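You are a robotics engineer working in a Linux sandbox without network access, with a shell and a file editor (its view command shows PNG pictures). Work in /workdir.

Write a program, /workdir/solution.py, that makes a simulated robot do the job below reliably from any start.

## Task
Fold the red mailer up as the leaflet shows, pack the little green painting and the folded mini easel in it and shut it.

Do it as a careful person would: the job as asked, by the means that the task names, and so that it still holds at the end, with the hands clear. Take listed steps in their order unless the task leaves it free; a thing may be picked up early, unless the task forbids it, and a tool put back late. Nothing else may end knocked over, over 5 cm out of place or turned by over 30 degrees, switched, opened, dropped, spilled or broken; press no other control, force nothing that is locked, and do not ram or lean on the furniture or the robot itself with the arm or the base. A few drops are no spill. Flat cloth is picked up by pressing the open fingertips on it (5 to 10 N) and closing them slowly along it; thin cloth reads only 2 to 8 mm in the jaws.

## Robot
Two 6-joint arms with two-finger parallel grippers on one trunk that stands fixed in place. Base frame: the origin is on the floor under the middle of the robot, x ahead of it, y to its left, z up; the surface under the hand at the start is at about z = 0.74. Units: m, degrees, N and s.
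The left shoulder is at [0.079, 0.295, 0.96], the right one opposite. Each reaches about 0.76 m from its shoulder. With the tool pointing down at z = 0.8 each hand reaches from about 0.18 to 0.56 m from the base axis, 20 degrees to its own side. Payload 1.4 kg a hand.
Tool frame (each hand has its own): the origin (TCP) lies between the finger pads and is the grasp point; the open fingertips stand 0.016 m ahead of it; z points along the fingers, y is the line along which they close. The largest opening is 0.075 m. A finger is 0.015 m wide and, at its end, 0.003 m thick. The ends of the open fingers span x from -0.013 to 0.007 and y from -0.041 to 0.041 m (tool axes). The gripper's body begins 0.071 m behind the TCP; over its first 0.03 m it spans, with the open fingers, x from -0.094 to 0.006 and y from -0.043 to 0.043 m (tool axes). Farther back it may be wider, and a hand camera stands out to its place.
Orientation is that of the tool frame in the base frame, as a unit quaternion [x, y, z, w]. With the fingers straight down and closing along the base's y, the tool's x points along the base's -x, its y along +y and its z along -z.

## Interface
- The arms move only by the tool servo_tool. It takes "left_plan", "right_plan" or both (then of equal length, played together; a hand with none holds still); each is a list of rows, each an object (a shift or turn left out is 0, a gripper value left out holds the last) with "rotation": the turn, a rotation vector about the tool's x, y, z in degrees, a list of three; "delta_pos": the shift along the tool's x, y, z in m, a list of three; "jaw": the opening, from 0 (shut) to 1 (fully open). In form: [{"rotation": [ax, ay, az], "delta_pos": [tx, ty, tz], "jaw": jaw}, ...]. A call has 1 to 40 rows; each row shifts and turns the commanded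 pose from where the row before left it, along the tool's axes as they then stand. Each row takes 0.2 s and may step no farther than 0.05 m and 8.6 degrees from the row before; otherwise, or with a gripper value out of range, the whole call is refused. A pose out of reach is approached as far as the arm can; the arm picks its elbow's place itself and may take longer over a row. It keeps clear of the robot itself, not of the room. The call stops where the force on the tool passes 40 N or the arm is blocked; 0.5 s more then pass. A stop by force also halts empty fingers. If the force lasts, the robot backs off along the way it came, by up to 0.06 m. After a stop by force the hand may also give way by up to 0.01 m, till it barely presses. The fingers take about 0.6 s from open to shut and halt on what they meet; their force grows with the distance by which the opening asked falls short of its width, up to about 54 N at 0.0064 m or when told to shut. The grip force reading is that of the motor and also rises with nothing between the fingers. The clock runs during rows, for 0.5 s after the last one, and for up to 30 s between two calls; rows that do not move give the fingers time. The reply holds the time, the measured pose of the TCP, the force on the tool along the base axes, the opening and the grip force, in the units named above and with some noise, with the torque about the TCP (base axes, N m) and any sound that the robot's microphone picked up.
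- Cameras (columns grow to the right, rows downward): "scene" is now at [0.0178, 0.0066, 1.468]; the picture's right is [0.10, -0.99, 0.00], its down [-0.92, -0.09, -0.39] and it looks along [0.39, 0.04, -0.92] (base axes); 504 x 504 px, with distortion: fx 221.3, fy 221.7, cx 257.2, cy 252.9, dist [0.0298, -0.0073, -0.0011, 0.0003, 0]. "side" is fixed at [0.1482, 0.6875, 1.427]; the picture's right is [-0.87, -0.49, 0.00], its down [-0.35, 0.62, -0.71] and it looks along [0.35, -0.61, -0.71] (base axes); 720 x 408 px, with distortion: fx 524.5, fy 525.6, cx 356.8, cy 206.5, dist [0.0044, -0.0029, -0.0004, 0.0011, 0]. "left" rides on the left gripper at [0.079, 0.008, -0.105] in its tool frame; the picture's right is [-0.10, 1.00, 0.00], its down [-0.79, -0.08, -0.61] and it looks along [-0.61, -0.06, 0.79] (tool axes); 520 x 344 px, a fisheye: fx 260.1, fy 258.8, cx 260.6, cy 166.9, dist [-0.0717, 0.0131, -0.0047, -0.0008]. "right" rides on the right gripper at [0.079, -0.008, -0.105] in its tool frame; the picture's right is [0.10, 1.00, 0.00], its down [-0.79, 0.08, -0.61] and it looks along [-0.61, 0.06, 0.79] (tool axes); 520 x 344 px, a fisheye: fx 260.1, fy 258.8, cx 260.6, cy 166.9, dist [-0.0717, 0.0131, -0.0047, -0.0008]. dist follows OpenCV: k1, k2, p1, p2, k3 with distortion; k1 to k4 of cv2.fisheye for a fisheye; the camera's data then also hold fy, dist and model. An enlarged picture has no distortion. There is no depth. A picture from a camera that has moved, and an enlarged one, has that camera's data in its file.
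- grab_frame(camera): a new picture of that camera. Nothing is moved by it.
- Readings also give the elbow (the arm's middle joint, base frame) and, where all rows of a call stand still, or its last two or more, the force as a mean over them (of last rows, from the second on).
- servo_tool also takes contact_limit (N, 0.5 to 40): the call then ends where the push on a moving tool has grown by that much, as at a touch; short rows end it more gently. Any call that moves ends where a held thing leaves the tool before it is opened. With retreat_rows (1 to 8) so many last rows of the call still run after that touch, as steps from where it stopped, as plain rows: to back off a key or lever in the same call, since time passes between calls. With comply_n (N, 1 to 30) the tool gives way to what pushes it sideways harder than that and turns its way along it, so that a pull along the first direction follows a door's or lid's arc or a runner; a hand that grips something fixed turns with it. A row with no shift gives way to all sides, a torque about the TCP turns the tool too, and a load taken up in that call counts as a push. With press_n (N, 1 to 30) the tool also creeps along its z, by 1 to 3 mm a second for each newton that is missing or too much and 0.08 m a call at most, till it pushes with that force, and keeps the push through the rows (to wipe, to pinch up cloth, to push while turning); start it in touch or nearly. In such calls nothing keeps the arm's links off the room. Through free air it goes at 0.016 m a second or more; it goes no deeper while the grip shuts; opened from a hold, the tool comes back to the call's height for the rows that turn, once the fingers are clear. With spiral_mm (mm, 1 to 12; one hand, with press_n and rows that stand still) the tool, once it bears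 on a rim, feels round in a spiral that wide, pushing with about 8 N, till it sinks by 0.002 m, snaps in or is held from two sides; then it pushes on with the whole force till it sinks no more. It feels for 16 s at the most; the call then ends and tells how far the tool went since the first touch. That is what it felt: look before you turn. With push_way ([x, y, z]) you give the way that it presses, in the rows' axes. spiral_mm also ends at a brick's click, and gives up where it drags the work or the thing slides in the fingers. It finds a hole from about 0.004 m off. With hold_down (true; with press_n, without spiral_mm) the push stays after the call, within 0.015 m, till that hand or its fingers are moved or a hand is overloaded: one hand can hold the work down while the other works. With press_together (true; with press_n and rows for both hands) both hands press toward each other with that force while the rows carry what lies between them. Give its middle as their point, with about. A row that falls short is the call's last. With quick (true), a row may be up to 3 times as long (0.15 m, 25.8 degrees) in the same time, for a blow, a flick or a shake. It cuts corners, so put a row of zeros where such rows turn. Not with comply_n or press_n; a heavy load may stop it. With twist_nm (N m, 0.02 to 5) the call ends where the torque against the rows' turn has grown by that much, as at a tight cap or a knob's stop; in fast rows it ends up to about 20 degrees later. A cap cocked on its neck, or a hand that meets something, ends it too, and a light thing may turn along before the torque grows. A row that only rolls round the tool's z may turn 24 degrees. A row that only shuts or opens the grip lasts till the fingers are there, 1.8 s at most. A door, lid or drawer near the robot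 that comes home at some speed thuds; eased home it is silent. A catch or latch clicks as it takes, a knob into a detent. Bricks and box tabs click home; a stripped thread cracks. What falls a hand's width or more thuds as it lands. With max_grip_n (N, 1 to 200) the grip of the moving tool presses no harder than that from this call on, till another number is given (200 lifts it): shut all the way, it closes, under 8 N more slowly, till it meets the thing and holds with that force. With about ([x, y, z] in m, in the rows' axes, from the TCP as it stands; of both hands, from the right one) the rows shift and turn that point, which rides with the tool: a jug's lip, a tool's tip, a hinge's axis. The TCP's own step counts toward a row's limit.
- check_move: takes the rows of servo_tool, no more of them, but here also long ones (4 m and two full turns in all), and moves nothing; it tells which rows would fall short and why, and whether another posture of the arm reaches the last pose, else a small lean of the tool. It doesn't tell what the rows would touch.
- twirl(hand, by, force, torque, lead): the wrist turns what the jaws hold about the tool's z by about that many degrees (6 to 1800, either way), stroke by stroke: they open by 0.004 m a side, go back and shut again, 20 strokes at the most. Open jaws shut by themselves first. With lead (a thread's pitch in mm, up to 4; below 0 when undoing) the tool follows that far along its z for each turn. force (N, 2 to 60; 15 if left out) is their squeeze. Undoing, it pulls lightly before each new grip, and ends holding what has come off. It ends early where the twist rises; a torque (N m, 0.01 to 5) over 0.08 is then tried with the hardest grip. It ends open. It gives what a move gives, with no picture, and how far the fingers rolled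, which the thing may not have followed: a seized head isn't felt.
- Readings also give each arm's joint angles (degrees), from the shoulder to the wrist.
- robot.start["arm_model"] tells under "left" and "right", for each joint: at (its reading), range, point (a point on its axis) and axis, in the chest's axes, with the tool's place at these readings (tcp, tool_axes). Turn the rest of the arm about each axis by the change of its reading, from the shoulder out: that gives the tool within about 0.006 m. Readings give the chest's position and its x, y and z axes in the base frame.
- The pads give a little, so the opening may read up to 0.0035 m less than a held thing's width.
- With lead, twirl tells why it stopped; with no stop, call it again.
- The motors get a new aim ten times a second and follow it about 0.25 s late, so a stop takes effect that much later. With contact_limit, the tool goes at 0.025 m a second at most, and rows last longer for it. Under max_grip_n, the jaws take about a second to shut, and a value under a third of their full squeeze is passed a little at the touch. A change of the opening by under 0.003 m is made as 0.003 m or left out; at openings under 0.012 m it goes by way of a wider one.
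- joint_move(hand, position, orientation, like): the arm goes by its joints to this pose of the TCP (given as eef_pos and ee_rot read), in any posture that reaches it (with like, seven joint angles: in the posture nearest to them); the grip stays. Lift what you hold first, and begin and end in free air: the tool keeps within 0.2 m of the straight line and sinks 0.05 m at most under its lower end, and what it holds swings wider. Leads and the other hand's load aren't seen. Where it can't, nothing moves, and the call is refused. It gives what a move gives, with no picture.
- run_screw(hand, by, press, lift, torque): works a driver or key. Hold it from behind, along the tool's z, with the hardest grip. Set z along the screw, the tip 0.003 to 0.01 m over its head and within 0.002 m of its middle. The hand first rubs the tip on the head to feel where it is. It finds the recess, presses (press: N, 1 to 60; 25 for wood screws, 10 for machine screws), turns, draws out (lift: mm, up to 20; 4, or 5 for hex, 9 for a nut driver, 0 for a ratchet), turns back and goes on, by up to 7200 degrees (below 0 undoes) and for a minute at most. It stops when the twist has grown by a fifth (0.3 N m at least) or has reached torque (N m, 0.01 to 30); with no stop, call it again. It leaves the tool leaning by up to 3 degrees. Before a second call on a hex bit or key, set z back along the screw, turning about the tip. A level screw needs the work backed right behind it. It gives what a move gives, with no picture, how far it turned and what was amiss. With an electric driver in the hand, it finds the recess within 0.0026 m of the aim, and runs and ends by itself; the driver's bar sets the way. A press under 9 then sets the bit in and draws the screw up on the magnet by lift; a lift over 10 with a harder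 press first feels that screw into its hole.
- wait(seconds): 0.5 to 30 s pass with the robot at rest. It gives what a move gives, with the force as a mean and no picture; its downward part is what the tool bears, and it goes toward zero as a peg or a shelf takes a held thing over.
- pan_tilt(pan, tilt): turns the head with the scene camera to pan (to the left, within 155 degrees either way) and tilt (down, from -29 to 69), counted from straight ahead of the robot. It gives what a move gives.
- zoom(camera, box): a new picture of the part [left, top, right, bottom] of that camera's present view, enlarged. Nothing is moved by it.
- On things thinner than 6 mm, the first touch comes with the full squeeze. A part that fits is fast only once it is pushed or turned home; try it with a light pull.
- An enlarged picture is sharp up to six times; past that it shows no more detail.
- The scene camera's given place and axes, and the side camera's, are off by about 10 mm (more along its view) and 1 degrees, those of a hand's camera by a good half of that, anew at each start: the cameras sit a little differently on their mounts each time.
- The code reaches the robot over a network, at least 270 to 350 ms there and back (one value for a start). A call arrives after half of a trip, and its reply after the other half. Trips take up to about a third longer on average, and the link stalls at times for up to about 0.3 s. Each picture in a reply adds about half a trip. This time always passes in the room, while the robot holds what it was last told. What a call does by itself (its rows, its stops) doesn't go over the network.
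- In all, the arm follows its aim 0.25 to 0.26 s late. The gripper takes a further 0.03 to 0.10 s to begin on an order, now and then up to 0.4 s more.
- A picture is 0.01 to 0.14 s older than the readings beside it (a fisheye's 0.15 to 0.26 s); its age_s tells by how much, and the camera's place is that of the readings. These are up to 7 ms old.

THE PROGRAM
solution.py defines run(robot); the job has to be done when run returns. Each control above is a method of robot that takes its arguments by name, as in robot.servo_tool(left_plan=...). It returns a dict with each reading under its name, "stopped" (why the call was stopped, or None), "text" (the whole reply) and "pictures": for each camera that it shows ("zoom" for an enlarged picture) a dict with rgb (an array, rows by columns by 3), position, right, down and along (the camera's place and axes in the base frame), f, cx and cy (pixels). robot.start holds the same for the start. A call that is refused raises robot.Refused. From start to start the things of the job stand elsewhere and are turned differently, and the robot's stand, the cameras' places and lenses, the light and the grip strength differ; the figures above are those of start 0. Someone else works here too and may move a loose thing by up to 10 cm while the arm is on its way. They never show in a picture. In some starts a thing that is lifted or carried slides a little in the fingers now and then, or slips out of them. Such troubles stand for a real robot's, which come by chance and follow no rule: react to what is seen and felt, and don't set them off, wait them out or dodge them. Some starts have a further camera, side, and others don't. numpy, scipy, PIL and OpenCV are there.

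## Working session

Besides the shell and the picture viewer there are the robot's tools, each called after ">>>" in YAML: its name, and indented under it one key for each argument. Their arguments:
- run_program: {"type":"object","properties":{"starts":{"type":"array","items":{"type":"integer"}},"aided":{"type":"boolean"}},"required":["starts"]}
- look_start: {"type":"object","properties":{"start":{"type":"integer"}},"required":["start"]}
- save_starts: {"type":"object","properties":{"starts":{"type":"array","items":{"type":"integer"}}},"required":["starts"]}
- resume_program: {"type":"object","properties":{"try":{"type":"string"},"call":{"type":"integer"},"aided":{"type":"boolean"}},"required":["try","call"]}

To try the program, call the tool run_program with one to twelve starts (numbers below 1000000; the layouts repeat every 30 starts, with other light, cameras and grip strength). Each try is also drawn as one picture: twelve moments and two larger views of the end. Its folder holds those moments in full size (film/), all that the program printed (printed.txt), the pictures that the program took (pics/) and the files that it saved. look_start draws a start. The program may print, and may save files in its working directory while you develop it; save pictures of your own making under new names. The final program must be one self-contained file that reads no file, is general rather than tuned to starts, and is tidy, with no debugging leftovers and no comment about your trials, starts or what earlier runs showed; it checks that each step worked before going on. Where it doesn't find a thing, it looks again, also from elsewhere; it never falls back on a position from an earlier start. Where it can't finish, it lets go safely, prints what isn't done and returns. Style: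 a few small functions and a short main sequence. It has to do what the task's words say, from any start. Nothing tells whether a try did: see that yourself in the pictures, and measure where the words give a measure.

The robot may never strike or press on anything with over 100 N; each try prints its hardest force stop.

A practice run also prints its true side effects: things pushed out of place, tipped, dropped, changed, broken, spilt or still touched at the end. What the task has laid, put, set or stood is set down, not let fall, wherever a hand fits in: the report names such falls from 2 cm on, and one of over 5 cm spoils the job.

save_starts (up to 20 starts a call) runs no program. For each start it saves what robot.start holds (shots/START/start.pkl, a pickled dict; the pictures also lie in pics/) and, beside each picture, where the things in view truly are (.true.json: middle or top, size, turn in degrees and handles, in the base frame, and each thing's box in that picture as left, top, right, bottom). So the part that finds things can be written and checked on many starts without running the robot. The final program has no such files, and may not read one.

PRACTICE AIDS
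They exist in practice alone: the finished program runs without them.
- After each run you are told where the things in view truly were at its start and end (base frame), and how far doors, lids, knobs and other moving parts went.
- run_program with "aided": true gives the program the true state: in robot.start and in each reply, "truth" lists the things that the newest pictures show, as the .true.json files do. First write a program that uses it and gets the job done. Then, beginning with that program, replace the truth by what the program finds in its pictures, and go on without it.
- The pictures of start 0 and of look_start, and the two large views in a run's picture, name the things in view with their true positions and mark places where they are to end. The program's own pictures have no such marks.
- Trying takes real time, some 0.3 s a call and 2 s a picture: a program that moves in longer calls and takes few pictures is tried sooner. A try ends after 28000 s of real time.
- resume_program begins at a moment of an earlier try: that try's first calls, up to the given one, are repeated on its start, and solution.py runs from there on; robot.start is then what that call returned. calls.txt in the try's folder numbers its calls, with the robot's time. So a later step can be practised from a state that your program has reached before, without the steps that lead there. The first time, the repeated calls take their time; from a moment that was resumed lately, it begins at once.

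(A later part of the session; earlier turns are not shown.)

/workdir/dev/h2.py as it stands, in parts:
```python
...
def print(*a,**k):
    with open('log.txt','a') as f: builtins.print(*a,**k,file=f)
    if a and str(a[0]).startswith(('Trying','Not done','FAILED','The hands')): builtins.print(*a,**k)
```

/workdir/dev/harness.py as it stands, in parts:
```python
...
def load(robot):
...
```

```bash
cd /workdir; ls runs/112_start150 runs/112_start150/film | head -60 | tr '\n' ' '; for s in 150 155 157 158 162 163 167 173 176 179 156 153; do echo; echo "== $s $(grep -E '^lid' runs/112_start$s/log.txt | tr '\n' ' ') strokes $(grep -c stroke runs/112_start$s/log.txt) ease $(grep -c ' ease ' runs/112_start$s/log.txt)"; grep -E "leant|drawn" runs/112_start$s/log.txt | cut -c1-70;  grep -E "corners" runs/112_start$s/log.txt | tail -2 | sed 's/.*corners/corners/' | tr '\n' ' '; done
```

```text
runs/112_start150: calls.txt film film.png log.txt look_01.pkl look_02.pkl look_03.pkl look_04.pkl look_05.pkl look_06.pkl look_07.pkl look_08.pkl look_09.pkl look_10.pkl look_11.pkl look_12.pkl look_13.pkl look_14.pkl look_15.pkl look_16.pkl look_17.pkl look_18.pkl look_19.pkl look_20.pkl look_21.pkl look_22.pkl look_23.pkl look_24.pkl look_25.pkl look_26.pkl look_27.pkl look_28.pkl look_29.pkl look_30.pkl look_31.pkl look_32.pkl look_33.pkl look_34.pkl look_35.pkl look_36.pkl look_37.pkl look_38.pkl look_39.pkl look_40.pkl look_41.pkl look_42.pkl look_43.pkl pics printed.txt saved.txt solution.py  runs/112_start150/film: 00_0s.png 01_36s.png 02_96s.png 03_143s.png 04_202s.png 05_325s.png 
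== 150 lid 114  strokes 2 ease 4
   leant front=85 lfe=90 lt=4 li=9 | R[0 1 1] f[-1 3 -1] g0.0 L[3 -4 0
   drawn back=90 rbe=97 | R[1 -1 0] f[1 0 8] g0.0 L[2 -4 0] f[5 -4 25]
corners [-55.4 -35.4] [-7.2 56.1] corners [  2.4 -37. ] [56.9 39.7] 
== 155 lid 110  strokes 2 ease 1
   leant front=85 lfe=93 lt=3 li=11 | R[1 0 -1] f[-1 3 0] g0.0 L[2 -5 
   drawn back=92 rbe=95 | R[0 0 -1] f[3 1 10] g0.0 L[2 -5 -1] f[6 -4 2
corners [-56.5 -34.7] [-8.3 56.8] corners [  2.9 -35.6] [57.1 40.8] 
== 157 lid 106  strokes 2 ease 4
   leant front=84 lfe=93 lt=2 li=12 | R[1 1 -2] f[-1 3 0] g0.0 L[1 -4 
   drawn back=92 | R[1 0 -1] f[1 1 9] g0.0 L[0 -4 0] f[7 -3 27] g0.0
corners [-56.7 -34.3] [-8.5 57.1] corners [  0.4 -32.9] [60.2 47.3] 
== 158 lid 110  strokes 3 ease 6
   leant front=85 lfe=91 lt=3 li=10 | R[1 1 -1] f[-1 3 0] g0.0 L[3 -5 
   drawn back=91 rbe=98 | R[1 -1 0] f[2 -2 11] g0.0 L[1 -5 0] f[8 -6 2
corners [-52.6 -47. ] [-4.4 44.5] corners [  7.4 -34.7] [61.7 41.9] 
== 162 lid 114  strokes 3 ease 1
   leant front=84 lfe=88 lt=2 li=11 | R[1 0 -2] f[0 3 -1] g0.0 L[4 -4 
   drawn back=92 rbe=95 | R[0 -3 -2] f[1 1 10] g0.0 L[3 -4 0] f[6 -4 2
corners [-54.8 -36.8] [-6.7 54.4] corners [  3.5 -32.6] [57.2 43.5] 
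== 163 lid 110  strokes 3 ease 1
   leant front=84 lfe=90 lt=3 li=12 | R[2 1 -2] f[-1 2 0] g0.0 L[2 -4 
   drawn back=92 lid=-3 rbe=95 | R[1 -1 -2] f[0 2 9] g0.0 L[1 -4 0] f[
corners [ 10.4 -32.4] [65.4 44.6] corners [  9.3 -30.4] [64.2 46.6] 
== 167 lid 106  strokes 3 ease 1
   leant front=84 lfe=89 lt=4 li=11 | R[1 0 -1] f[-1 1 0] g0.0 L[3 -3 
   drawn back=92 lid=-4 rbe=96 | R[2 -2 -1] f[2 1 10] g0.0 L[2 -3 -1] 
corners [ 10.8 -38.2] [64.  37.7] corners [ 10.7 -37.1] [64.  38.7] 
== 173 lid 110  strokes 2 ease 6
   leant front=84 lfe=89 lt=4 li=9 | R[0 -1 -1] f[-1 2 0] g0.0 L[3 -3 
   drawn back=92 rbe=96 | R[-1 -3 0] f[3 0 10] g0.0 L[2 -2 0] f[7 -4 2
corners [ 11.2 -26.1] [64.3 49.7] corners [  8.8 -21. ] [61.9 54.8] 
== 176 lid 110  strokes 2 ease 4
   leant front=85 lfe=92 lt=3 li=12 | R[2 1 0] f[-1 4 0] g0.0 L[2 -5 0
   drawn back=90 rbe=98 | R[0 -2 -1] f[2 -2 11] g0.0 L[1 -5 0] f[8 -4 
corners [-51.8 -40.9] [-3.5 51.2] corners [  5.6 -26.1] [61.7 51.7] 
== 179 lid 106  strokes 2 ease 4
   leant front=85 lfe=89 lt=4 li=10 | R[2 0 -1] f[-1 3 -1] g0.0 L[3 -3
   drawn back=91 rbe=95 | R[1 -1 -1] f[3 -1 12] g0.0 L[2 -3 0] f[6 -4 
corners [-56.3 -34.9] [-8.2 56.2] corners [  2.9 -35.4] [61.  43.7] 
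== 156 lid 110  strokes 3 ease 1
   leant front=84 lt=2 li=12 | R[2 0 0] f[-2 2 0] g0.0 L[2 -3 -1] f[6 
   drawn back=92 lid=-3 rbe=97 | R[1 -1 0] f[2 0 11] g0.0 L[1 -2 0] f[
corners [-57.2 -36. ] [-9.1 55.1] corners [  3.  -32.8] [56.1 42.9] 
== 153 lid 110  strokes 2 ease 1
   leant front=84 lfe=89 lt=2 li=11 | R[1 -1 -1] f[-1 3 -1] g0.0 L[3 -
   drawn back=92 rbe=96 | R[0 -3 -2] f[1 0 10] g0.0 L[2 -3 1] f[7 -3 2
corners [ 10.4 -33.3] [64.6 43.2] corners [  8.2 -29. ] [62.4 47.4] 
```

View /workdir/runs/112_start162/film.png

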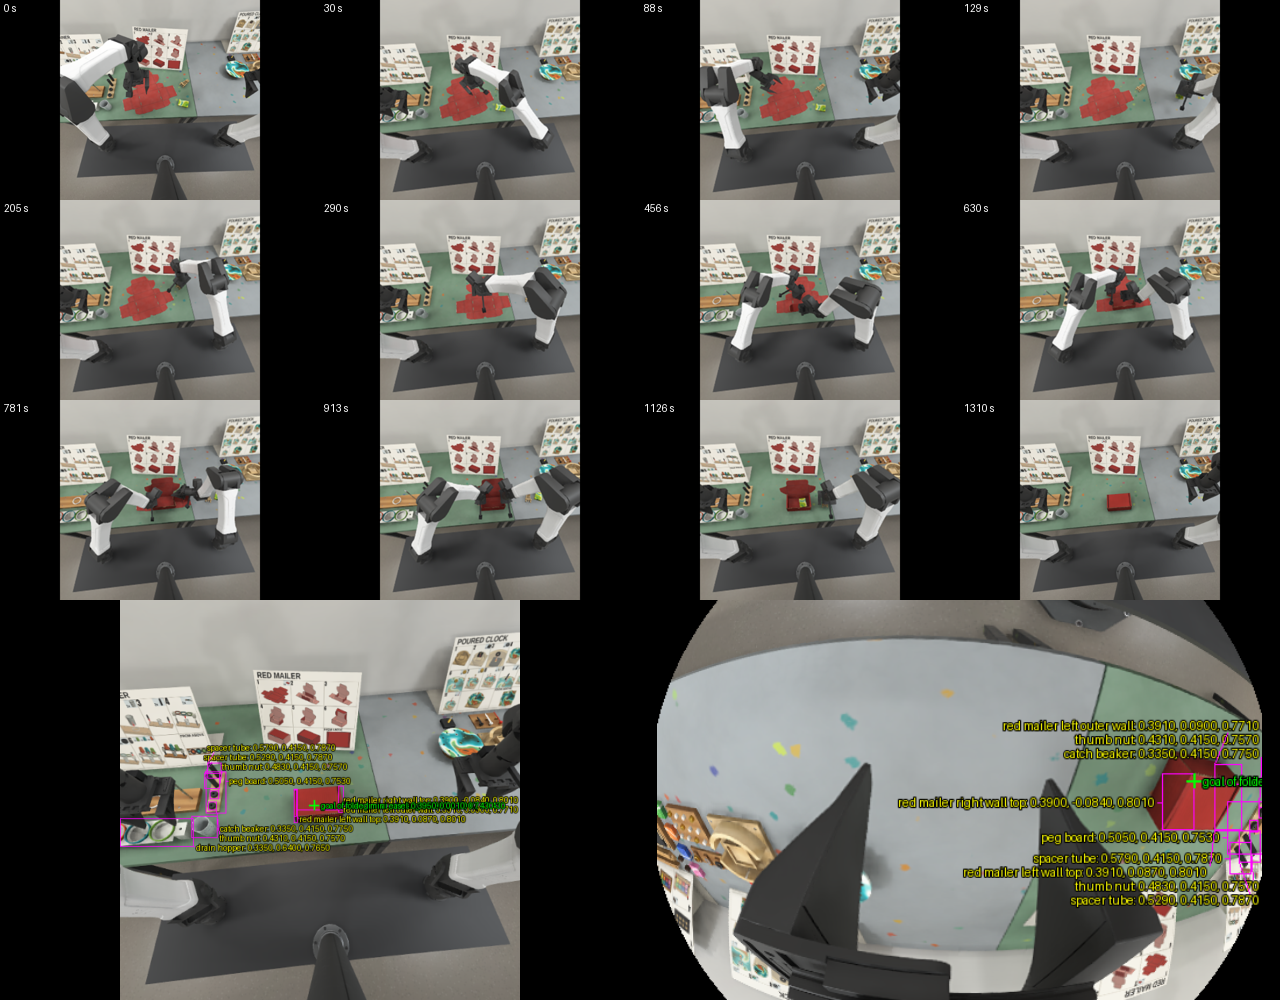

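```bash
cd /workdir && cat > tmp/x.py <<'EOF'
import pickle,glob
for s in (150,155,157,163,173,176,156):
    o=[]
    for f in sorted(glob.glob(f'runs/112_start{s}/look_*.pkl')):
        d=pickle.load(open(f,'rb'));A=d[-1][1]
        if A.get('right outer',0)>80 or A.get('right top',0)>70: o.append('%s %.0f/%.0f'%(d[0][:7],A.get('right top',-1),A.get('left top',-1)))
    print(s,' | '.join(o))
EOF
python3 tmp/x.py; for s in 150 162 167 156; do echo == $s; grep -B2 -A2 "Trying" runs/112_start$s/log.txt | cut -c1-260; done
```

```text
150 slide_t 89/-1 | slide_t 89/82 | fold_se 88/82 | lay_in_ -1/-1 | lay_in_ 88/82 | lay_in_ 88/-1 | lay_in_ 88/82 | shut_li 88/82 | let_go_ 88/82 | attempt 88/82 | shut_li 88/82 | slide_t 88/82 | straigh 88/82 | let_go_ 88/82 | let_go_ 88/82 | fold_fl 88/82 | fold_fl 88/82 | let_go_ 88/82 | shut_li 88/82
155 slide_t 90/-1 | slide_t 90/81 | fold_se 89/81 | lay_in_ -1/-1 | lay_in_ 89/-1 | lay_in_ 89/-1 | shut_li 89/81 | let_go_ 89/81 | let_go_ 89/81 | fold_fl 89/81 | fold_fl 89/81 | let_go_ 89/81 | shut_li 88/82
157 slide_t 89/-1 | slide_t 89/83 | fold_se 88/83 | lay_in_ -1/-1 | lay_in_ 88/83 | lay_in_ 88/-1 | lay_in_ 88/83 | shut_li 88/83 | let_go_ 88/83 | let_go_ 88/83 | fold_fl 88/83 | fold_fl 88/83 | let_go_ 88/83 | shut_li 88/87
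163 slide_t 92/-1 | slide_t 92/82 | fold_se 91/82 | lay_in_ 91/-1 | lay_in_ 91/82 | lay_in_ 91/-1 | shut_li 91/82 | let_go_ 91/82 | let_go_ 91/82 | fold_fl 91/82 | fold_fl 91/82 | let_go_ 91/82 | shut_li 90/82
173 slide_t 81/-1 | slide_t 81/82 | fold_se 80/82 | lay_in_ -1/-1 | lay_in_ 80/82 | lay_in_ 80/-1 | shut_li 80/82 | let_go_ 80/82 | let_go_ 80/82 | fold_fl 80/82 | fold_fl 80/82 | let_go_ 80/82 | shut_li 80/82
176 slide_t 91/-1 | slide_t 91/81 | fold_se 89/81 | lay_in_ 89/-1 | lay_in_ 89/81 | lay_in_ 89/-1 | shut_li 89/81 | let_go_ 89/81 | let_go_ 89/81 | fold_fl 89/81 | fold_fl 89/81 | let_go_ 89/81 | shut_li 89/81
156 slide_t 91/-1 | slide_t 91/88 | fold_se 90/88 | lay_in_ 90/-1 | lay_in_ 90/88 | lay_in_ 90/-1 | attempt 90/88 | lay_in_ 90/-1 | lay_in_ 90/88 | shut_li 90/88 | let_go_ 90/88 | let_go_ 90/88 | fold_fl 90/88 | fold_fl 90/88 | let_go_ 90/88 | shut_li 90/92
== 150
1 16 down [ 3.8  2.8 12.5] Trying again: the fingers do not get down beside the painting.
#3 attempt -0 -0 y0    | g 75 75 f 17 5
-1 -0 -0 0 -0 down [-2.3 -1.5 -1. ] painting gap 51.5 short -2.15
--
#32 shut_lid -0 -0 y-0    | g 74 75 f 3 3
#33 let_go_lid -0 -1 y-0    | g 6 75 f 10 11
Trying again: the left wing is not folded onto the lid.
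#34 attempt 7 -5 y11  rw=103  | g 75 73 f 11 3
#35 shut_lid 0 1 y-0    | g 75 73 f 3 2
== 162
0 -0 0 0 1 down [-1.7  0.4 -0.1] 0 1 -2 0 -2 down [-1.6 -0.1 -0.1] easel gap 47.3 short 21.4
   >> stopped in row 4 (right hand): the held thing left the tool; the commanded pose is now the measured onet: 167.2
Trying again: the easel is not in the hand.
#3 attempt -0 -0 y-0    | g 75 75 f 6 4
1 0 0 0 1 down [-1.3  0.1 -1.4] easel gap 47.3 short 22.1
--
#22 lay_in_tray -0 2 y-0    | g 52 75 f 5 2
   >> stopped in row 16 (right hand): the held thing left the tool; the commanded pose is now the measured onet: 986.5
Trying again: the painting is not in the hand.
#23 attempt -0 -0 y0    | g 75 75 f 2 2
corners [146.3 -43.9] [201.9  33.6]
--
#26 lay_in_tray 0 -0 y-0    | g 47 75 f 3 2
   >> stopped in row 8 (right hand): the held thing left the tool; the commanded pose is now the measured onet: 1095.9
Trying again: the easel is not in the hand.
#27 attempt -0 -0 y-0    | g 75 75 f 3 2
corners [176.7 -46. ] [225.2  47.2]
== 167
#24 fold_second_side -0 -0 y-0    | g 20 4 f 3 2
corners [442.3 -15.1] [525.1  75.9]
Trying again: the painting is no longer where it was.
#25 attempt 0 2 y0    | g 75 75 f 3 2
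corners [ 420.8 -101.1] [497.5 -11.9]
== 156
   pried lbe=46 | R[1 2 -2] f[5 -7 23] g0.0 L[2 -4 -2] f[8 -2 4] g0.0
   >> stopped in row 7 (left hand): the force on the tool passed its limit at 40 N (the readings are from after the stop); the commanded pose is now the measured one
Trying again: stopped in row 7 (left hand): the force on the tool passed its limit at 40 N (the readings are from after the stop); the commanded pose is now the measured one.
#14 attempt 6 7 y0    | g 73 75 f 27 15
   pre lbe=22 | R[1 -2 -3] f[4 -7 24] g0.0 L[0 -5 0] f[10 -4 8] g0.0
--
#25 lay_in_tray 0 -0 y0    | g 47 74 f 10 1
   >> stopped in row 8 (right hand): the held thing left the tool; the commanded pose is now the measured onet: 1050.4
Trying again: the easel is not in the hand.
#26 attempt -0 0 y-0    | g 75 74 f 2 3
corners [198.5 -43. ] [246.8  49.1]
```

```bash
cd /workdir && for s in 163 153 155; do echo == $s; sed -n '/fold_second_side/,/shut_lid/p' runs/112_start$s/log.txt | cut -c1-200; done; grep -A14 "drawn" runs/112_start158/log.txt | cut -c1-100
```

```text
== 163
#23 fold_second_side -0 0 y0    | g 20 4 f 2 2
corners [440.7 -26.3] [523.9  64.7]
-0 -0 -1 0 -0 down [-1.6  0.1 -1.4] painting gap 52.0 short -1.82
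#24 lay_in_tray 0 1 y0    | g 52 74 f 2 2
-0 -0 0 1 7 down [ 0.1 -1.1  1. ] #25 lay_in_tray 1 0 y-0    | g 73 74 f 9 1
corners [ -4.9 -33.7] [48.6 42.3]
     true little green painting [22.9  4.4 11. ] yaw 3 tilt 0
corners [  2.1 -33. ] [60.6 46.4]
     true little green painting [31.9  5.6 11. ] yaw 7 tilt 0
corners [365.4 -31.1] [414.3  63.4]
-1 1 -0 0 -0 down [-1.5  1.2 -1.4] easel gap 47.4 short -26.34
#26 lay_in_tray 0 0 y-0    | g 47 74 f 3 1
0 1 2 2 6 down [-0.7 -0.1  0.6] #27 lay_in_tray -7 1 y-1    | g 74 74 f 8 2
corners [-53.8 -43. ] [-5.5 48.6]
     true folded mini easel [-29.  -1.  12.] yaw 1 tilt 0
corners [ 11.4 -32.4] [66.4 44.6]
     true little green painting [38.8  5.4 11. ] yaw 3 tilt 0
corners [ 10.4 -32.4] [65.4 44.6]
     true little green painting [38.8  6.4 11. ] yaw 3 tilt 0
corners [  9.3 -30.4] [64.2 46.6]
     true little green painting [37.8  7.3 11. ] yaw 3 tilt 0
#28 shut_lid -0 1 y-0    | g 0 74 f 12 2
== 153
#21 fold_second_side -0 0 y0    | g 20 4 f 2 2
corners [434.7 -34.3] [518.3  56.8]
-1 -2 -2 -1 5 down [-5.7  1.4 -2. ] painting gap 51.9 short -1.62
#22 lay_in_tray -0 2 y0    | g 52 75 f 8 2
-1 -1 -1 -1 7 down [-2.6  0.3 -0.2] #23 lay_in_tray -0 0 y0    | g 75 75 f 9 1
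corners [ -2.6 -34.3] [49.9 41.1]
     true little green painting [24.  4. 11.] yaw 2 tilt 0
corners [  3.9 -29.9] [56.4 45.5]
     true little green painting [31.  4. 11.] yaw 6 tilt 0
corners [366.6 -31.9] [415.1  61.9]
1 0 0 1 1 down [-2.3  1.7 -1.3] easel gap 47.3 short -25.26
#24 lay_in_tray 0 0 y-0    | g 47 75 f 2 2
0 0 1 3 4 down [0.3 0.2 2.2] #25 lay_in_tray -6 1 y-1    | g 74 75 f 5 2
corners [-51.9 -38.4] [-3.7 53.3]
     true folded mini easel [-29.2   4.   12. ] yaw -2 tilt 0
corners [ 10.4 -33.3] [64.6 43.2]
     true little green painting [37.8  5.3 11. ] yaw 3 tilt 0
corners [  8.2 -29. ] [62.4 47.4]
     true little green painting [35.7  9.3 11. ] yaw 3 tilt 0
#26 shut_lid -0 0 y0    | g 75 75 f 11 2
== 155
#22 fold_second_side -0 1 y0    | g 20 3 f 3 1
corners [432.5 -53.9] [516.2  37.3]
-1 -0 1 -1 4 down [-3.   2.4 -0.2] painting gap 51.7 short -2.4
#23 lay_in_tray -0 1 y-0    | g 52 75 f 6 2
1 0 0 1 7 down [-1.5  0.5  0.3] #24 lay_in_tray -0 -0 y0    | g 75 75 f 9 1
corners [ -2.5 -37.1] [49.7 38.1]
     true little green painting [23.  -1.6 11. ] yaw 1 tilt 0
corners [  3.8 -36. ] [56.1 39.2]
     true little green painting [29.   0.5 11. ] yaw 4 tilt 0
corners [359.4 -54.4] [415.2  41. ]
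-1 0 -2 -1 0 down [-2.6  2.8  0.5] easel gap 47.3 short 19.31
#25 lay_in_tray 0 0 y0    | g 47 75 f 3 1
0 1 1 0 5 down [-1.2  0.5  1.2] #26 lay_in_tray -3 -2 y-1    | g 75 75 f 5 2
corners [-56.5 -34.7] [-8.3 56.8]
     true folded mini easel [-33.3   8.8  12. ] yaw 3 tilt 0
corners [  2.9 -35.6] [57.1 40.8]
     true little green painting [30.  0. 11.] yaw 4 tilt 0
#27 shut_lid -0 0 y0    | g 75 75 f 2 3
   drawn back=91 rbe=98 | R[1 -1 0] f[2 -2 11] g0.0 L[1 -5 0] f[8 -6 27] g0.0
#27 ease_back_wall 2 -0 y-1 * back=86  front:90/85 | g 0 9 f 11 30
   ease 89 back=87 rbe=102 | R[0 -3 -1] f[1 -2 4] g0.0 L[1 -3 -2] f[1 -5 17] g9.3
#28 ease_back_wall 0 0 y-0 * back=91  front:90/85 | g 0 9 f 5 17
   ease 91 back=92 rbe=97 | R[0 -4 -2] f[-1 0 5] g0.0 L[1 -2 -2] f[2 -5 17] g9.3
#29 ease_back_wall 0 0 y-0 * back=85  front:90/85 | g 0 9 f 6 16
   ease 88 back=87 | R[0 -1 -1] f[1 -2 5] g0.0 L[1 -2 -2] f[0 -5 15] g9.3
#30 ease_back_wall -0 0 y-0 * back=91  front:90/85 | g 0 9 f 7 17
   ease 90 back=92 | R[1 -3 -2] f[0 1 7] g0.0 L[0 -2 -2] f[1 -4 16] g9.3
#31 ease_back_wall -0 0 y-0 *   front:90/85 | g 0 9 f 4 16
   ease 88 back=87 | R[0 -2 -1] f[0 -1 4] g0.0 L[0 -2 -2] f[1 -5 16] g9.3
#32 ease_back_wall 0 0 y-0 *   front:90/85 | g 0 9 f 6 16
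   ease 89 back=90 | R[1 -3 -2] f[-1 0 6] g0.0 L[1 -2 -2] f[1 -5 15] g9.3
   clamped  | R[1 -3 -2] f[0 -1 6] g0.0 L[3 -3 -4] f[1 -8 27] g2.1
#33 clamp_back_wall 0 2 y-1    front:90/85 | g 0 2 f 7 28
```

```bash
cd /workdir && cat src/e_cam.py; sed -n '1,/^def scan_crease/p' src/f_track.py; sed -n '1,/^def look/p' src/h_survey.py
```

```text
# ---------------------------------------------------------------- pictures

TABLE = 740.0


class View:
    """A picture, with the lens and the pose of the camera that took it."""

    def __init__(self, picture, correction=np.eye(4)):
        self.lens, self.rgb = picture, picture["rgb"].astype(np.float32)
        R = Rotation.from_matrix(np.array([picture[k] for k in ("right", "down", "along")]).T).as_matrix()
        self.pose = correction @ pose(R, np.array(picture["position"]) * 1000)

    def pixels(self, points, camera=None):
        local = apply(inverse(self.pose if camera is None else camera), points)
        x, y = np.moveaxis(local[..., :2] / local[..., 2:].clip(1), -1, 0)
        r2, k = x * x + y * y + 1e-12, self.lens.get("dist", [0] * 5)
        if self.lens.get("model") == "fisheye":
            angle = np.arctan(np.sqrt(r2))
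            gain = angle * np.polyval([*k[::-1], 1], angle ** 2) / np.sqrt(r2)
        else:
            gain = np.polyval([k[1], k[0], 1], r2.clip(0, 3))
        f = self.lens["f"]
        return np.stack([x * gain * f + self.lens["cx"], y * gain * self.lens.get("fy", f) + self.lens["cy"]], -1)

    def colours(self, pixels):
        """The colours at an array of pixels; black outside the picture."""
        return cv2.remap(self.rgb, pixels.astype(np.float32), None, cv2.INTER_LINEAR)

    def plan(self, grid):
        return self.colours(self.pixels(grid))

    def shadow(self, points):
        """The outline of the part of the table that a convex body hides from the camera."""
        eye = self.pose[:3, 3]
        rays = points - eye
        return cv2.convexHull(np.float32(eye + rays * (TABLE - eye[2]) / rays[:, 2:])[:, :2].copy())[:, 0]


def level_grid(centre, half, step, height=0.0):
    """Points of a level square: rows along the base's x, columns along its y."""
    x, y = np.mgrid[-half:half + step:step, -half:half + step:step]
    return np.stack([x + centre[0], y + centre[1], 0 * x + TABLE + height], -1)


def redness(rgb):
    return (rgb[..., 0] - rgb[..., 1]) / (rgb[..., 0] + rgb[..., 1] + 10)


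# ---------------------------------------------------------------- seeing the mailer

def panel_sides(panel):
    return zip(panel.outline, np.roll(panel.outline, -1, 0))


def rim_samples():
    """Points along all panels' outlines: panel number, place, outward normal, whether cut."""
    rows = []
    for number, (name, panel) in enumerate(PANELS.items()):
        creases = [PANELS[n] for n in CREASES if name in (n, PANELS[n].parent)]
        for a, b in panel_sides(panel):
            along = unit(b - a)
            outward = np.array([along[1], -along[0]])
            cut = all(np.abs((np.array([a, b]) - c.pivot) @ c.outward).max() > 0.1 for c in creases)
            rows += [(number, (*(a + s * along + outward * (not cut)), CARD / 2), (*outward, 0), cut)
                     for s in np.arange(3, np.linalg.norm(b - a) - 2.5, 4)]
    return [np.array(column) for column in zip(*rows)]


def panel_fences():
    """Half-planes that bound each panel, padded to one length."""
    fences = np.tile([0.0, 0.0, -1.0], (len(PANELS), 12, 1))
    for fence, panel in zip(fences, PANELS.values()):
        sides = ConvexHull(panel.outline).equations
        fence[:len(sides)] = sides
    return fences


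RIM_PANEL, RIM_AT, RIM_OUTWARD, RIM_CUT = rim_samples()
FENCES = panel_fences()


def panel_poses(box, angles):
    return box @ np.array(list(folded(angles).values()))


def panel_corners(box, angles):
    return [apply(T, np.insert(panel.outline, 2, CARD / 2, 1))
            for T, panel in zip(panel_poses(box, angles), PANELS.values())]


def carried(poses, points):
    return np.einsum("nij,nj->ni", poses[:, :3, :3], points) + poses[:, :3, 3]


def first_hit(poses, eye, points, skip):
    """How far short of each point the ray from the eye first meets a panel; -inf for none."""
    rays, lengths = unit(points - eye), np.linalg.norm(points - eye, axis=1)
    short = np.full(len(points), -np.inf)
    for number, (T, fence) in enumerate(zip(poses, FENCES)):
        origin, heading = apply(inverse(T), eye), rays @ T[:3, :3]
        distance = -origin[2] / (heading[:, 2] + 1e-9)
        crossing = origin[:2] + distance[:, None] * heading[:, :2]
        hit = (crossing @ fence[:, :2].T + fence[:, 2] < 0).all(1) & (skip != number) & (distance > 0)
        short[hit] = np.maximum(short, lengths - distance)[hit]
    return short


def find_edges(view, poses, reach):
    """Match the rim points at which red should end with such edges, `reach` pixels around.

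    Gives a function from panel poses and camera pose to the misses, and the number sought."""
    eye, T = view.pose[:3, 3], poses[RIM_PANEL]
    sight, outward = unit(eye - carried(T, RIM_AT)), carried(T, RIM_OUTWARD) - T[:, :3, 3]
    facing = np.sum(sight * T[:, :3, 2], 1)
    local = RIM_AT + np.sign(facing)[:, None] * UP * CARD / 2
    points = carried(T, local)
    beyond = points + 4 * unit(np.cross(sight, np.cross(outward, T[:, :3, 2]))) * np.sign(facing)[:, None]
    shows = np.isinf(first_hit(poses, eye, beyond, RIM_PANEL)) | RIM_CUT & (np.sum(sight * outward, 1) > 0.45)
    at = view.pixels(points)
    seen = shows & (first_hit(poses, eye, points, RIM_PANEL) < 1)
    seen &= ((at > 5) & (at < np.array(view.rgb.shape[1::-1]) - 6)).all(1)
    if not seen.any():
        return lambda *_: np.zeros(0), 0
    tangent = unit(view.pixels(points + np.cross(outward, T[:, :3, 2])) - at)
    normal = tangent[:, ::-1] * [1, -1]
    normal *= np.sign(np.sum(normal * (view.pixels(beyond) - at), 1))[:, None]
    offset, found = red_ends(view, at[seen], normal[seen], reach)
    keep = np.flatnonzero(seen)[found]
    edge = at[keep] + normal[keep] * offset[found, None]

    def misses(poses, camera=None):
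        return np.sum((view.pixels(carried(poses[RIM_PANEL[keep]], local[keep]), camera) - edge) * normal[keep], 1)

    return misses, seen.sum()


def red_ends(view, at, normal, reach):
    """How far along each normal red gives way to something lighter, and whether it does."""
    steps = np.arange(-reach - 2.5, reach + 2.6, 0.5)
    rgb = view.colours(at[:, None] + normal[:, None] * steps[:, None])
    red, rows = redness(rgb), np.arange(len(at))[:, None]
    fall = (red[:, 2:-8] - red[:, 8:-2]) * (red[:, :-10] > 0.25) * (rgb[:, 8:-2, 1] > 1.1 * rgb[:, 2:-8, 1])
    best = np.argmax(fall * (1 - 0.4 * np.abs(steps[5:-5]) / reach), 1)[:, None]
    window = best + np.arange(11)
    slope = np.clip(-np.diff((rgb[..., 0] - rgb[..., 1])[rows, window]), 1e-3, None) ** 2
    return np.sum(slope * (steps[window[:, 1:]] - 0.25), 1) / slope.sum(1), fall[rows, best][:, 0] > 0.13


def nudge(x):
    return pose(spin(x[3:6]), x[:3])


def support(view, box, angles, within=1.5):
    """How many rim points are seen where they should be, and how many were sought."""
    poses = panel_poses(box, angles)
    misses, sought = find_edges(view, poses, within + 1)
    return np.sum(1 / (1 + (misses(poses) / within) ** 4)), sought


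def fit_camera(view, box, angles):
    """Correct the pose of the view's camera by a mailer whose place is given."""
    poses = panel_poses(box, angles)
    for reach in (24, 16, 8, 4, 2):
        misses = find_edges(view, poses, reach)[0]
        fit = least_squares(lambda x: np.r_[misses(poses, view.pose @ nudge(x)), x[:3] / 30, x[3:] / 5],
                            np.zeros(6), loss="cauchy", f_scale=reach / 4)
        view.pose = view.pose @ nudge(fit.x)


def fit_mailer(view, box, angles, reaches, slack):
    """Refine the box's pose, and the angles that have a slack (in degrees)."""
    start = box, dict(angles)

    def state(x):
        turned = {name: start[1][name] + change for name, change in zip(slack, x[3:])}
        return start[0] @ planar(*x[:3]), {**start[1], **turned}

    x, spread = np.zeros(3 + len(slack)), np.r_[60, 60, 30, list(slack.values())]
    for reach in reaches:
        misses = find_edges(view, panel_poses(*state(x)), reach)[0]

        def residuals(x):
            miss = misses(panel_poses(*state(x)))
            return np.r_[miss / np.hypot(reach / 3, miss), x / spread]

        x = least_squares(residuals, x, method="lm", ftol=1e-3).x
    return state(x)


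def mailer_evidence(rgb):
    """1 where it is red, -1 where it is not, and nearly 0 where a dark hand may hide it."""
    return np.where(redness(rgb) > 0.27, 1, np.where(rgb[..., 1] > 90, -1, -0.1)).astype(np.float32)


def scan_crease(view, box, angles, name):


# ---------------------------------------------------------------- taking stock

FINGER_ENDS = np.array([[5.2, -38.5, 15.5], [5.2, 38.5, 15.5]])
VIEWPOINTS = [goal(at, z, x, gap=FULL_GAP) for at, z, x in (
    ((150, 40, 140), (-1.6, 0, -1), (1, 0, 0)), ((0, -30, 125), (-0.3, 0.3, -1), (1, 0.6, 0)),
    ((20, 0, 125), (0, 0.1, -1), (1, -0.3, 0)), ((40, 70, 120), (0, 0.2, -1), (0.5, -1, 0)),
    ((0, 80, 120), (-0.5, 0.3, -1), (0, -1, 0)), ((20, 0, 120), (0, 0.75, -1), (0, -1, 0)),
    ((70, 0, 125), (0, 0, -1), (0, -1, 0)), ((60, 40, 120), (-0.5, 0, -1), (-1, -1, 0)))]
WORK_PLACE = planar(395, 10, -91, TABLE)


def park(rig, *arms):
    rig.fly({arm: goal((255, -425 * arm.side, 960), x=(-1, 0, 0), gap=FULL_GAP) for arm in arms})


def find_blank(rig):
    """Find the flat blank, and learn from it how the head's camera is off."""
    park(rig, *rig.arms)
    for pan, tilt in ((-5, 62), (25, 55), (-30, 55)):
        rig.robot.pan_tilt(pan=pan, tilt=tilt)
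        rig.head = rig.picture("scene")
        box, score = search_mailer(View(rig.head), WORK_PLACE[:3, 3], rig.angles, range(0, 360, 4))
        if score > 0.5:
            view = rig.overhead(apply(box, BLANK_MIDDLE), 260)
            rig.box, given = fit_mailer(view, box, rig.angles, (16, 8), {})[0], view.pose
            fit_camera(view, rig.box, rig.angles)
            rig.correction, rig.tints["scene"] = view.pose @ inverse(given), table_tint(view, rig.box)
            return
    raise Failed("the mailer is nowhere to be seen")


def find_finger_ends(views, mount):
    """Pixels of the open fingers' ends: the tips of what is dark in all of a hand's views."""
    light = np.median([view.rgb.max(2) for view in views], 0)
    for end in FINGER_ENDS:
        at, behind = views[0].pixels([end, end - (4, 0, 20)], mount)
        grid = np.moveaxis(np.mgrid[-40:40:0.25, -40:40:0.25], 0, -1) + at
        patch = cv2.remap(light, grid.astype(np.float32), None, cv2.INTER_LINEAR)
        _, labels, stats, _ = cv2.connectedComponentsWithStats(np.uint8(patch < np.percentile(patch, [2, 60]).mean()))
        dark = grid[labels == 1 + stats[1:, cv2.CC_STAT_AREA].argmax()]
        ahead = dark @ unit(at - behind)
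        yield dark[ahead > ahead.max() - 1.5].mean(0)


def calibrate(rig, arm):
    """Learn the errors of an arm's readings and of its camera's mount from views of the blank."""
    shoulder, usual, middle = arm.points[0], apply(WORK_PLACE, BLANK_MIDDLE), apply(rig.box, BLANK_MIDDLE)
    frame = pose(p=shoulder) @ planar(0, 0, arm.bearing(middle) - arm.bearing(usual)) @ pose(p=-shoulder) @ WORK_PLACE
    views, shots = [], []
    for g in VIEWPOINTS:
        rig.fly({arm: mirrored(g, arm.side).moved(frame)}, rest=2)
        views.append(rig.hand_view(arm))
        fit_camera(views[-1], rig.box, rig.angles)
        found, sought = support(views[-1], rig.box, rig.angles, 1)
        if found > max(80, 0.45 * sought):
            shots.append((arm.q, views[-1]))
    park(rig, arm)
    require(len(shots) >= 3, f"the {arm.name} hand's camera does not make out the mailer")
    ends = np.array(list(find_finger_ends(views, arm.given_mount)))

    def residuals(x):
        arm.mount, arm.offsets, arm.shift = arm.given_mount @ nudge(x[:6]), x[6:12], x[12:]
        misses = [inverse(arm.true_pose(q)) @ view.pose @ inverse(arm.mount) for q, view in shots]
        return np.concatenate([np.r_[apply(miss, TIP) - TIP, 4 * unspin(miss[:3, :3])] for miss in misses] + [
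            (views[0].pixels(FINGER_ENDS, arm.mount) - ends).ravel(), x / [7, 7, 12, 1, 1, 1, 1, 1, 1, 3, 3, 3, 15, 15, 4]])

    residuals(least_squares(residuals, np.zeros(15)).x)
    rig.tints[arm.name] = np.median([table_tint(view, rig.box) for _, view in shots], 0)


def calibrate_arms(rig):
    """Calibrate both arms, and put the error that they share down to the head's camera."""
    look(rig)
    before = apply(rig.box, RIM_AT)
    for arm in rig.arms:
        calibrate(rig, arm)
    look(rig)
    require(np.abs(apply(rig.box, RIM_AT) - before).max() < 4, "the mailer does not lie still")
    back = pose(p=-np.mean([arm.shift for arm in rig.arms], 0) * [1, 1, 0])
    rig.box, rig.correction = back @ rig.box, back @ rig.correction
    for arm in rig.arms:
        arm.shift = apply(back, arm.shift)
        arm.anchor()
        rig.reset(arm)


def look(rig, expected=()):
```

```bash
cd /workdir && cat runs/112_start150/saved.txt | tail -4; n=$(grep -m1 shut_lid runs/112_start150/saved.txt | grep -oE "[0-9]+" | head -1); sed -n "$((n+1)),$((n+22))p" runs/112_start150/calls.txt | cut -c1-110; python3 - <<'EOF'
import pickle,cv2,numpy as np
ims=[cv2.resize(pickle.load(open(f'/workdir/runs/112_start150/look_{i}.pkl','rb'))[1][0]['rgb'],(420,420)) for i in (33,34)]+[cv2.resize(pickle.load(open(f'/workdir/runs/112_start150/look_39.pkl','rb'))[1][0]['rgb'],(420,420))]
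cv2.imwrite('/workdir/tmp/a.png',np.hstack(ims)[...,::-1])
EOF
```

```text
SAVED pack_goods 971.1
SAVED shut_lid 1092.8
SAVED shut_lid 1153.0
SAVED tuck 1258.5
```

View /workdir/tmp/a.png

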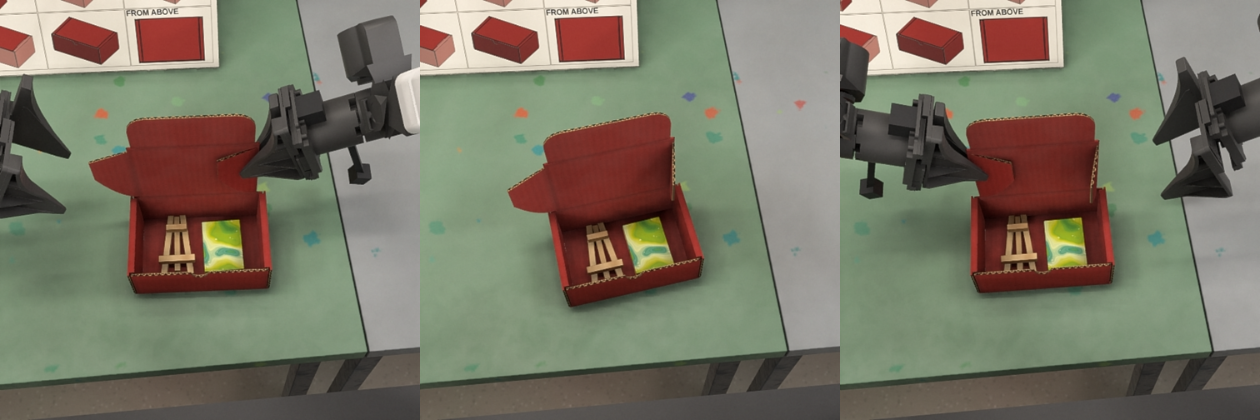

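```bash
cd /workdir && for s in 150 155 157 163 173 176 156; do echo "$s $(grep stroke runs/112_start$s/log.txt | sed -E 's/ +stroke//; s/ f\[[^]]*\] g[0-9.]+//g' | tr '\n' ';') $(grep -m2 slide_tray runs/112_start$s/log.txt | cut -c15-26 | tr '\n' ' ')"; done; grep -n '"base"\|height' src/*.py | cut -c1-150
```

```text
150  rt=81 ri=100 | R[-3 2 -2] L[4 -2 -3]; lt=82 li=99 | R[0 -1 -1] L[-3 1 -5];  -4 4 y0 * r  8 2 y-0 * l 
155  rt=81 ri=100 | R[-2 1 -4] L[3 -3 -4]; front=88 back=88 lt=81 li=99 | R[-1 -3 0] L[-6 2 -4];  -7 -3 y-1 *  10 5 y1 * l 
157  rt=80 ri=100 | R[-1 0 -2] L[1 -2 -4]; lt=82 li=99 | R[2 -2 -1] L[-5 2 -4];  -3 1 y1 * r  7 2 y-1 * l 
163  rt=76 ri=104 | R[1 0 -6] L[2 -2 -4]; rt=80 ri=100 | R[1 -1 -4] L[2 -1 -3]; lt=82 li=99 | R[2 -4 -3] L[-4 1 -5];  -1 -0 y-0    6 2 y-0  lf 
173  rt=80 ri=100 | R[0 -1 -5] L[4 0 -4]; lt=82 li=98 | R[-1 -5 -2] L[-2 2 -6];  -4 1 y0 * r  3 2 y-0  lf 
176  rt=81 ri=99 | R[1 -1 -4] L[2 -1 -3]; lt=81 li=100 | R[1 -5 -1] L[-3 1 -5];  -3 4 y0 * r  6 1 y-0  lf 
156  rt=79 ri=102 | R[1 0 -4] L[2 -2 -4];  | R[0 -1 -3] L[1 -1 -4]; lt=80 li=100 | R[3 -6 -3] L[-5 3 -2];  -3 -3 y-1    6 4 y0  lfe 
src/c_model.py:26:        "base": Panel("", (0, 0), (0, 0), both_halves([(88.2, -56.5), (88.2, 56.5)])),
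src/c_model.py:27:        "front": Panel("base", (0, -56.5), (0, -1), both_halves([(4, -105.8), (9, -110), (10.5, -115.5), (85, -115.5), (85, -56.5)])
src/c_model.py:28:        "back": Panel("base", (0, 56.5), (0, 1), both_halves([(85, 56.5), (85, 115.7)])),
src/c_model.py:37:                ("outer", "base", 88.2, [(88.2, -57.3), (147.2, -57.3), (147.2, 57.3), (88.2, 57.3)]),
src/c_model.py:57:    places = {"base": hinged(PANELS["back"].pivot, (0, -1), angles.get("base", 0))}
src/e_cam.py:42:def level_grid(centre, half, step, height=0.0):
src/e_cam.py:45:    return np.stack([x + centre[0], y + centre[1], 0 * x + TABLE + height], -1)
src/i_goods.py:57:    """Come down on a goal, making up for how far aside the fingers are found above it; gives the height at which they rest."""
src/i_goods.py:60:    for height in (14, 9, 5, 2, -0.5):
src/i_goods.py:61:        rig.play({arm: [g.raised(height)]}, 10)
src/l_tray.py:5:def front_grip(angle, gap, height=32):
src/l_tray.py:7:    return goal(on("front", (48, -56.5 - height, CARD / 2), front=angle), (-0.5, cos(slant), -sin(slant)), U, gap=gap)
```

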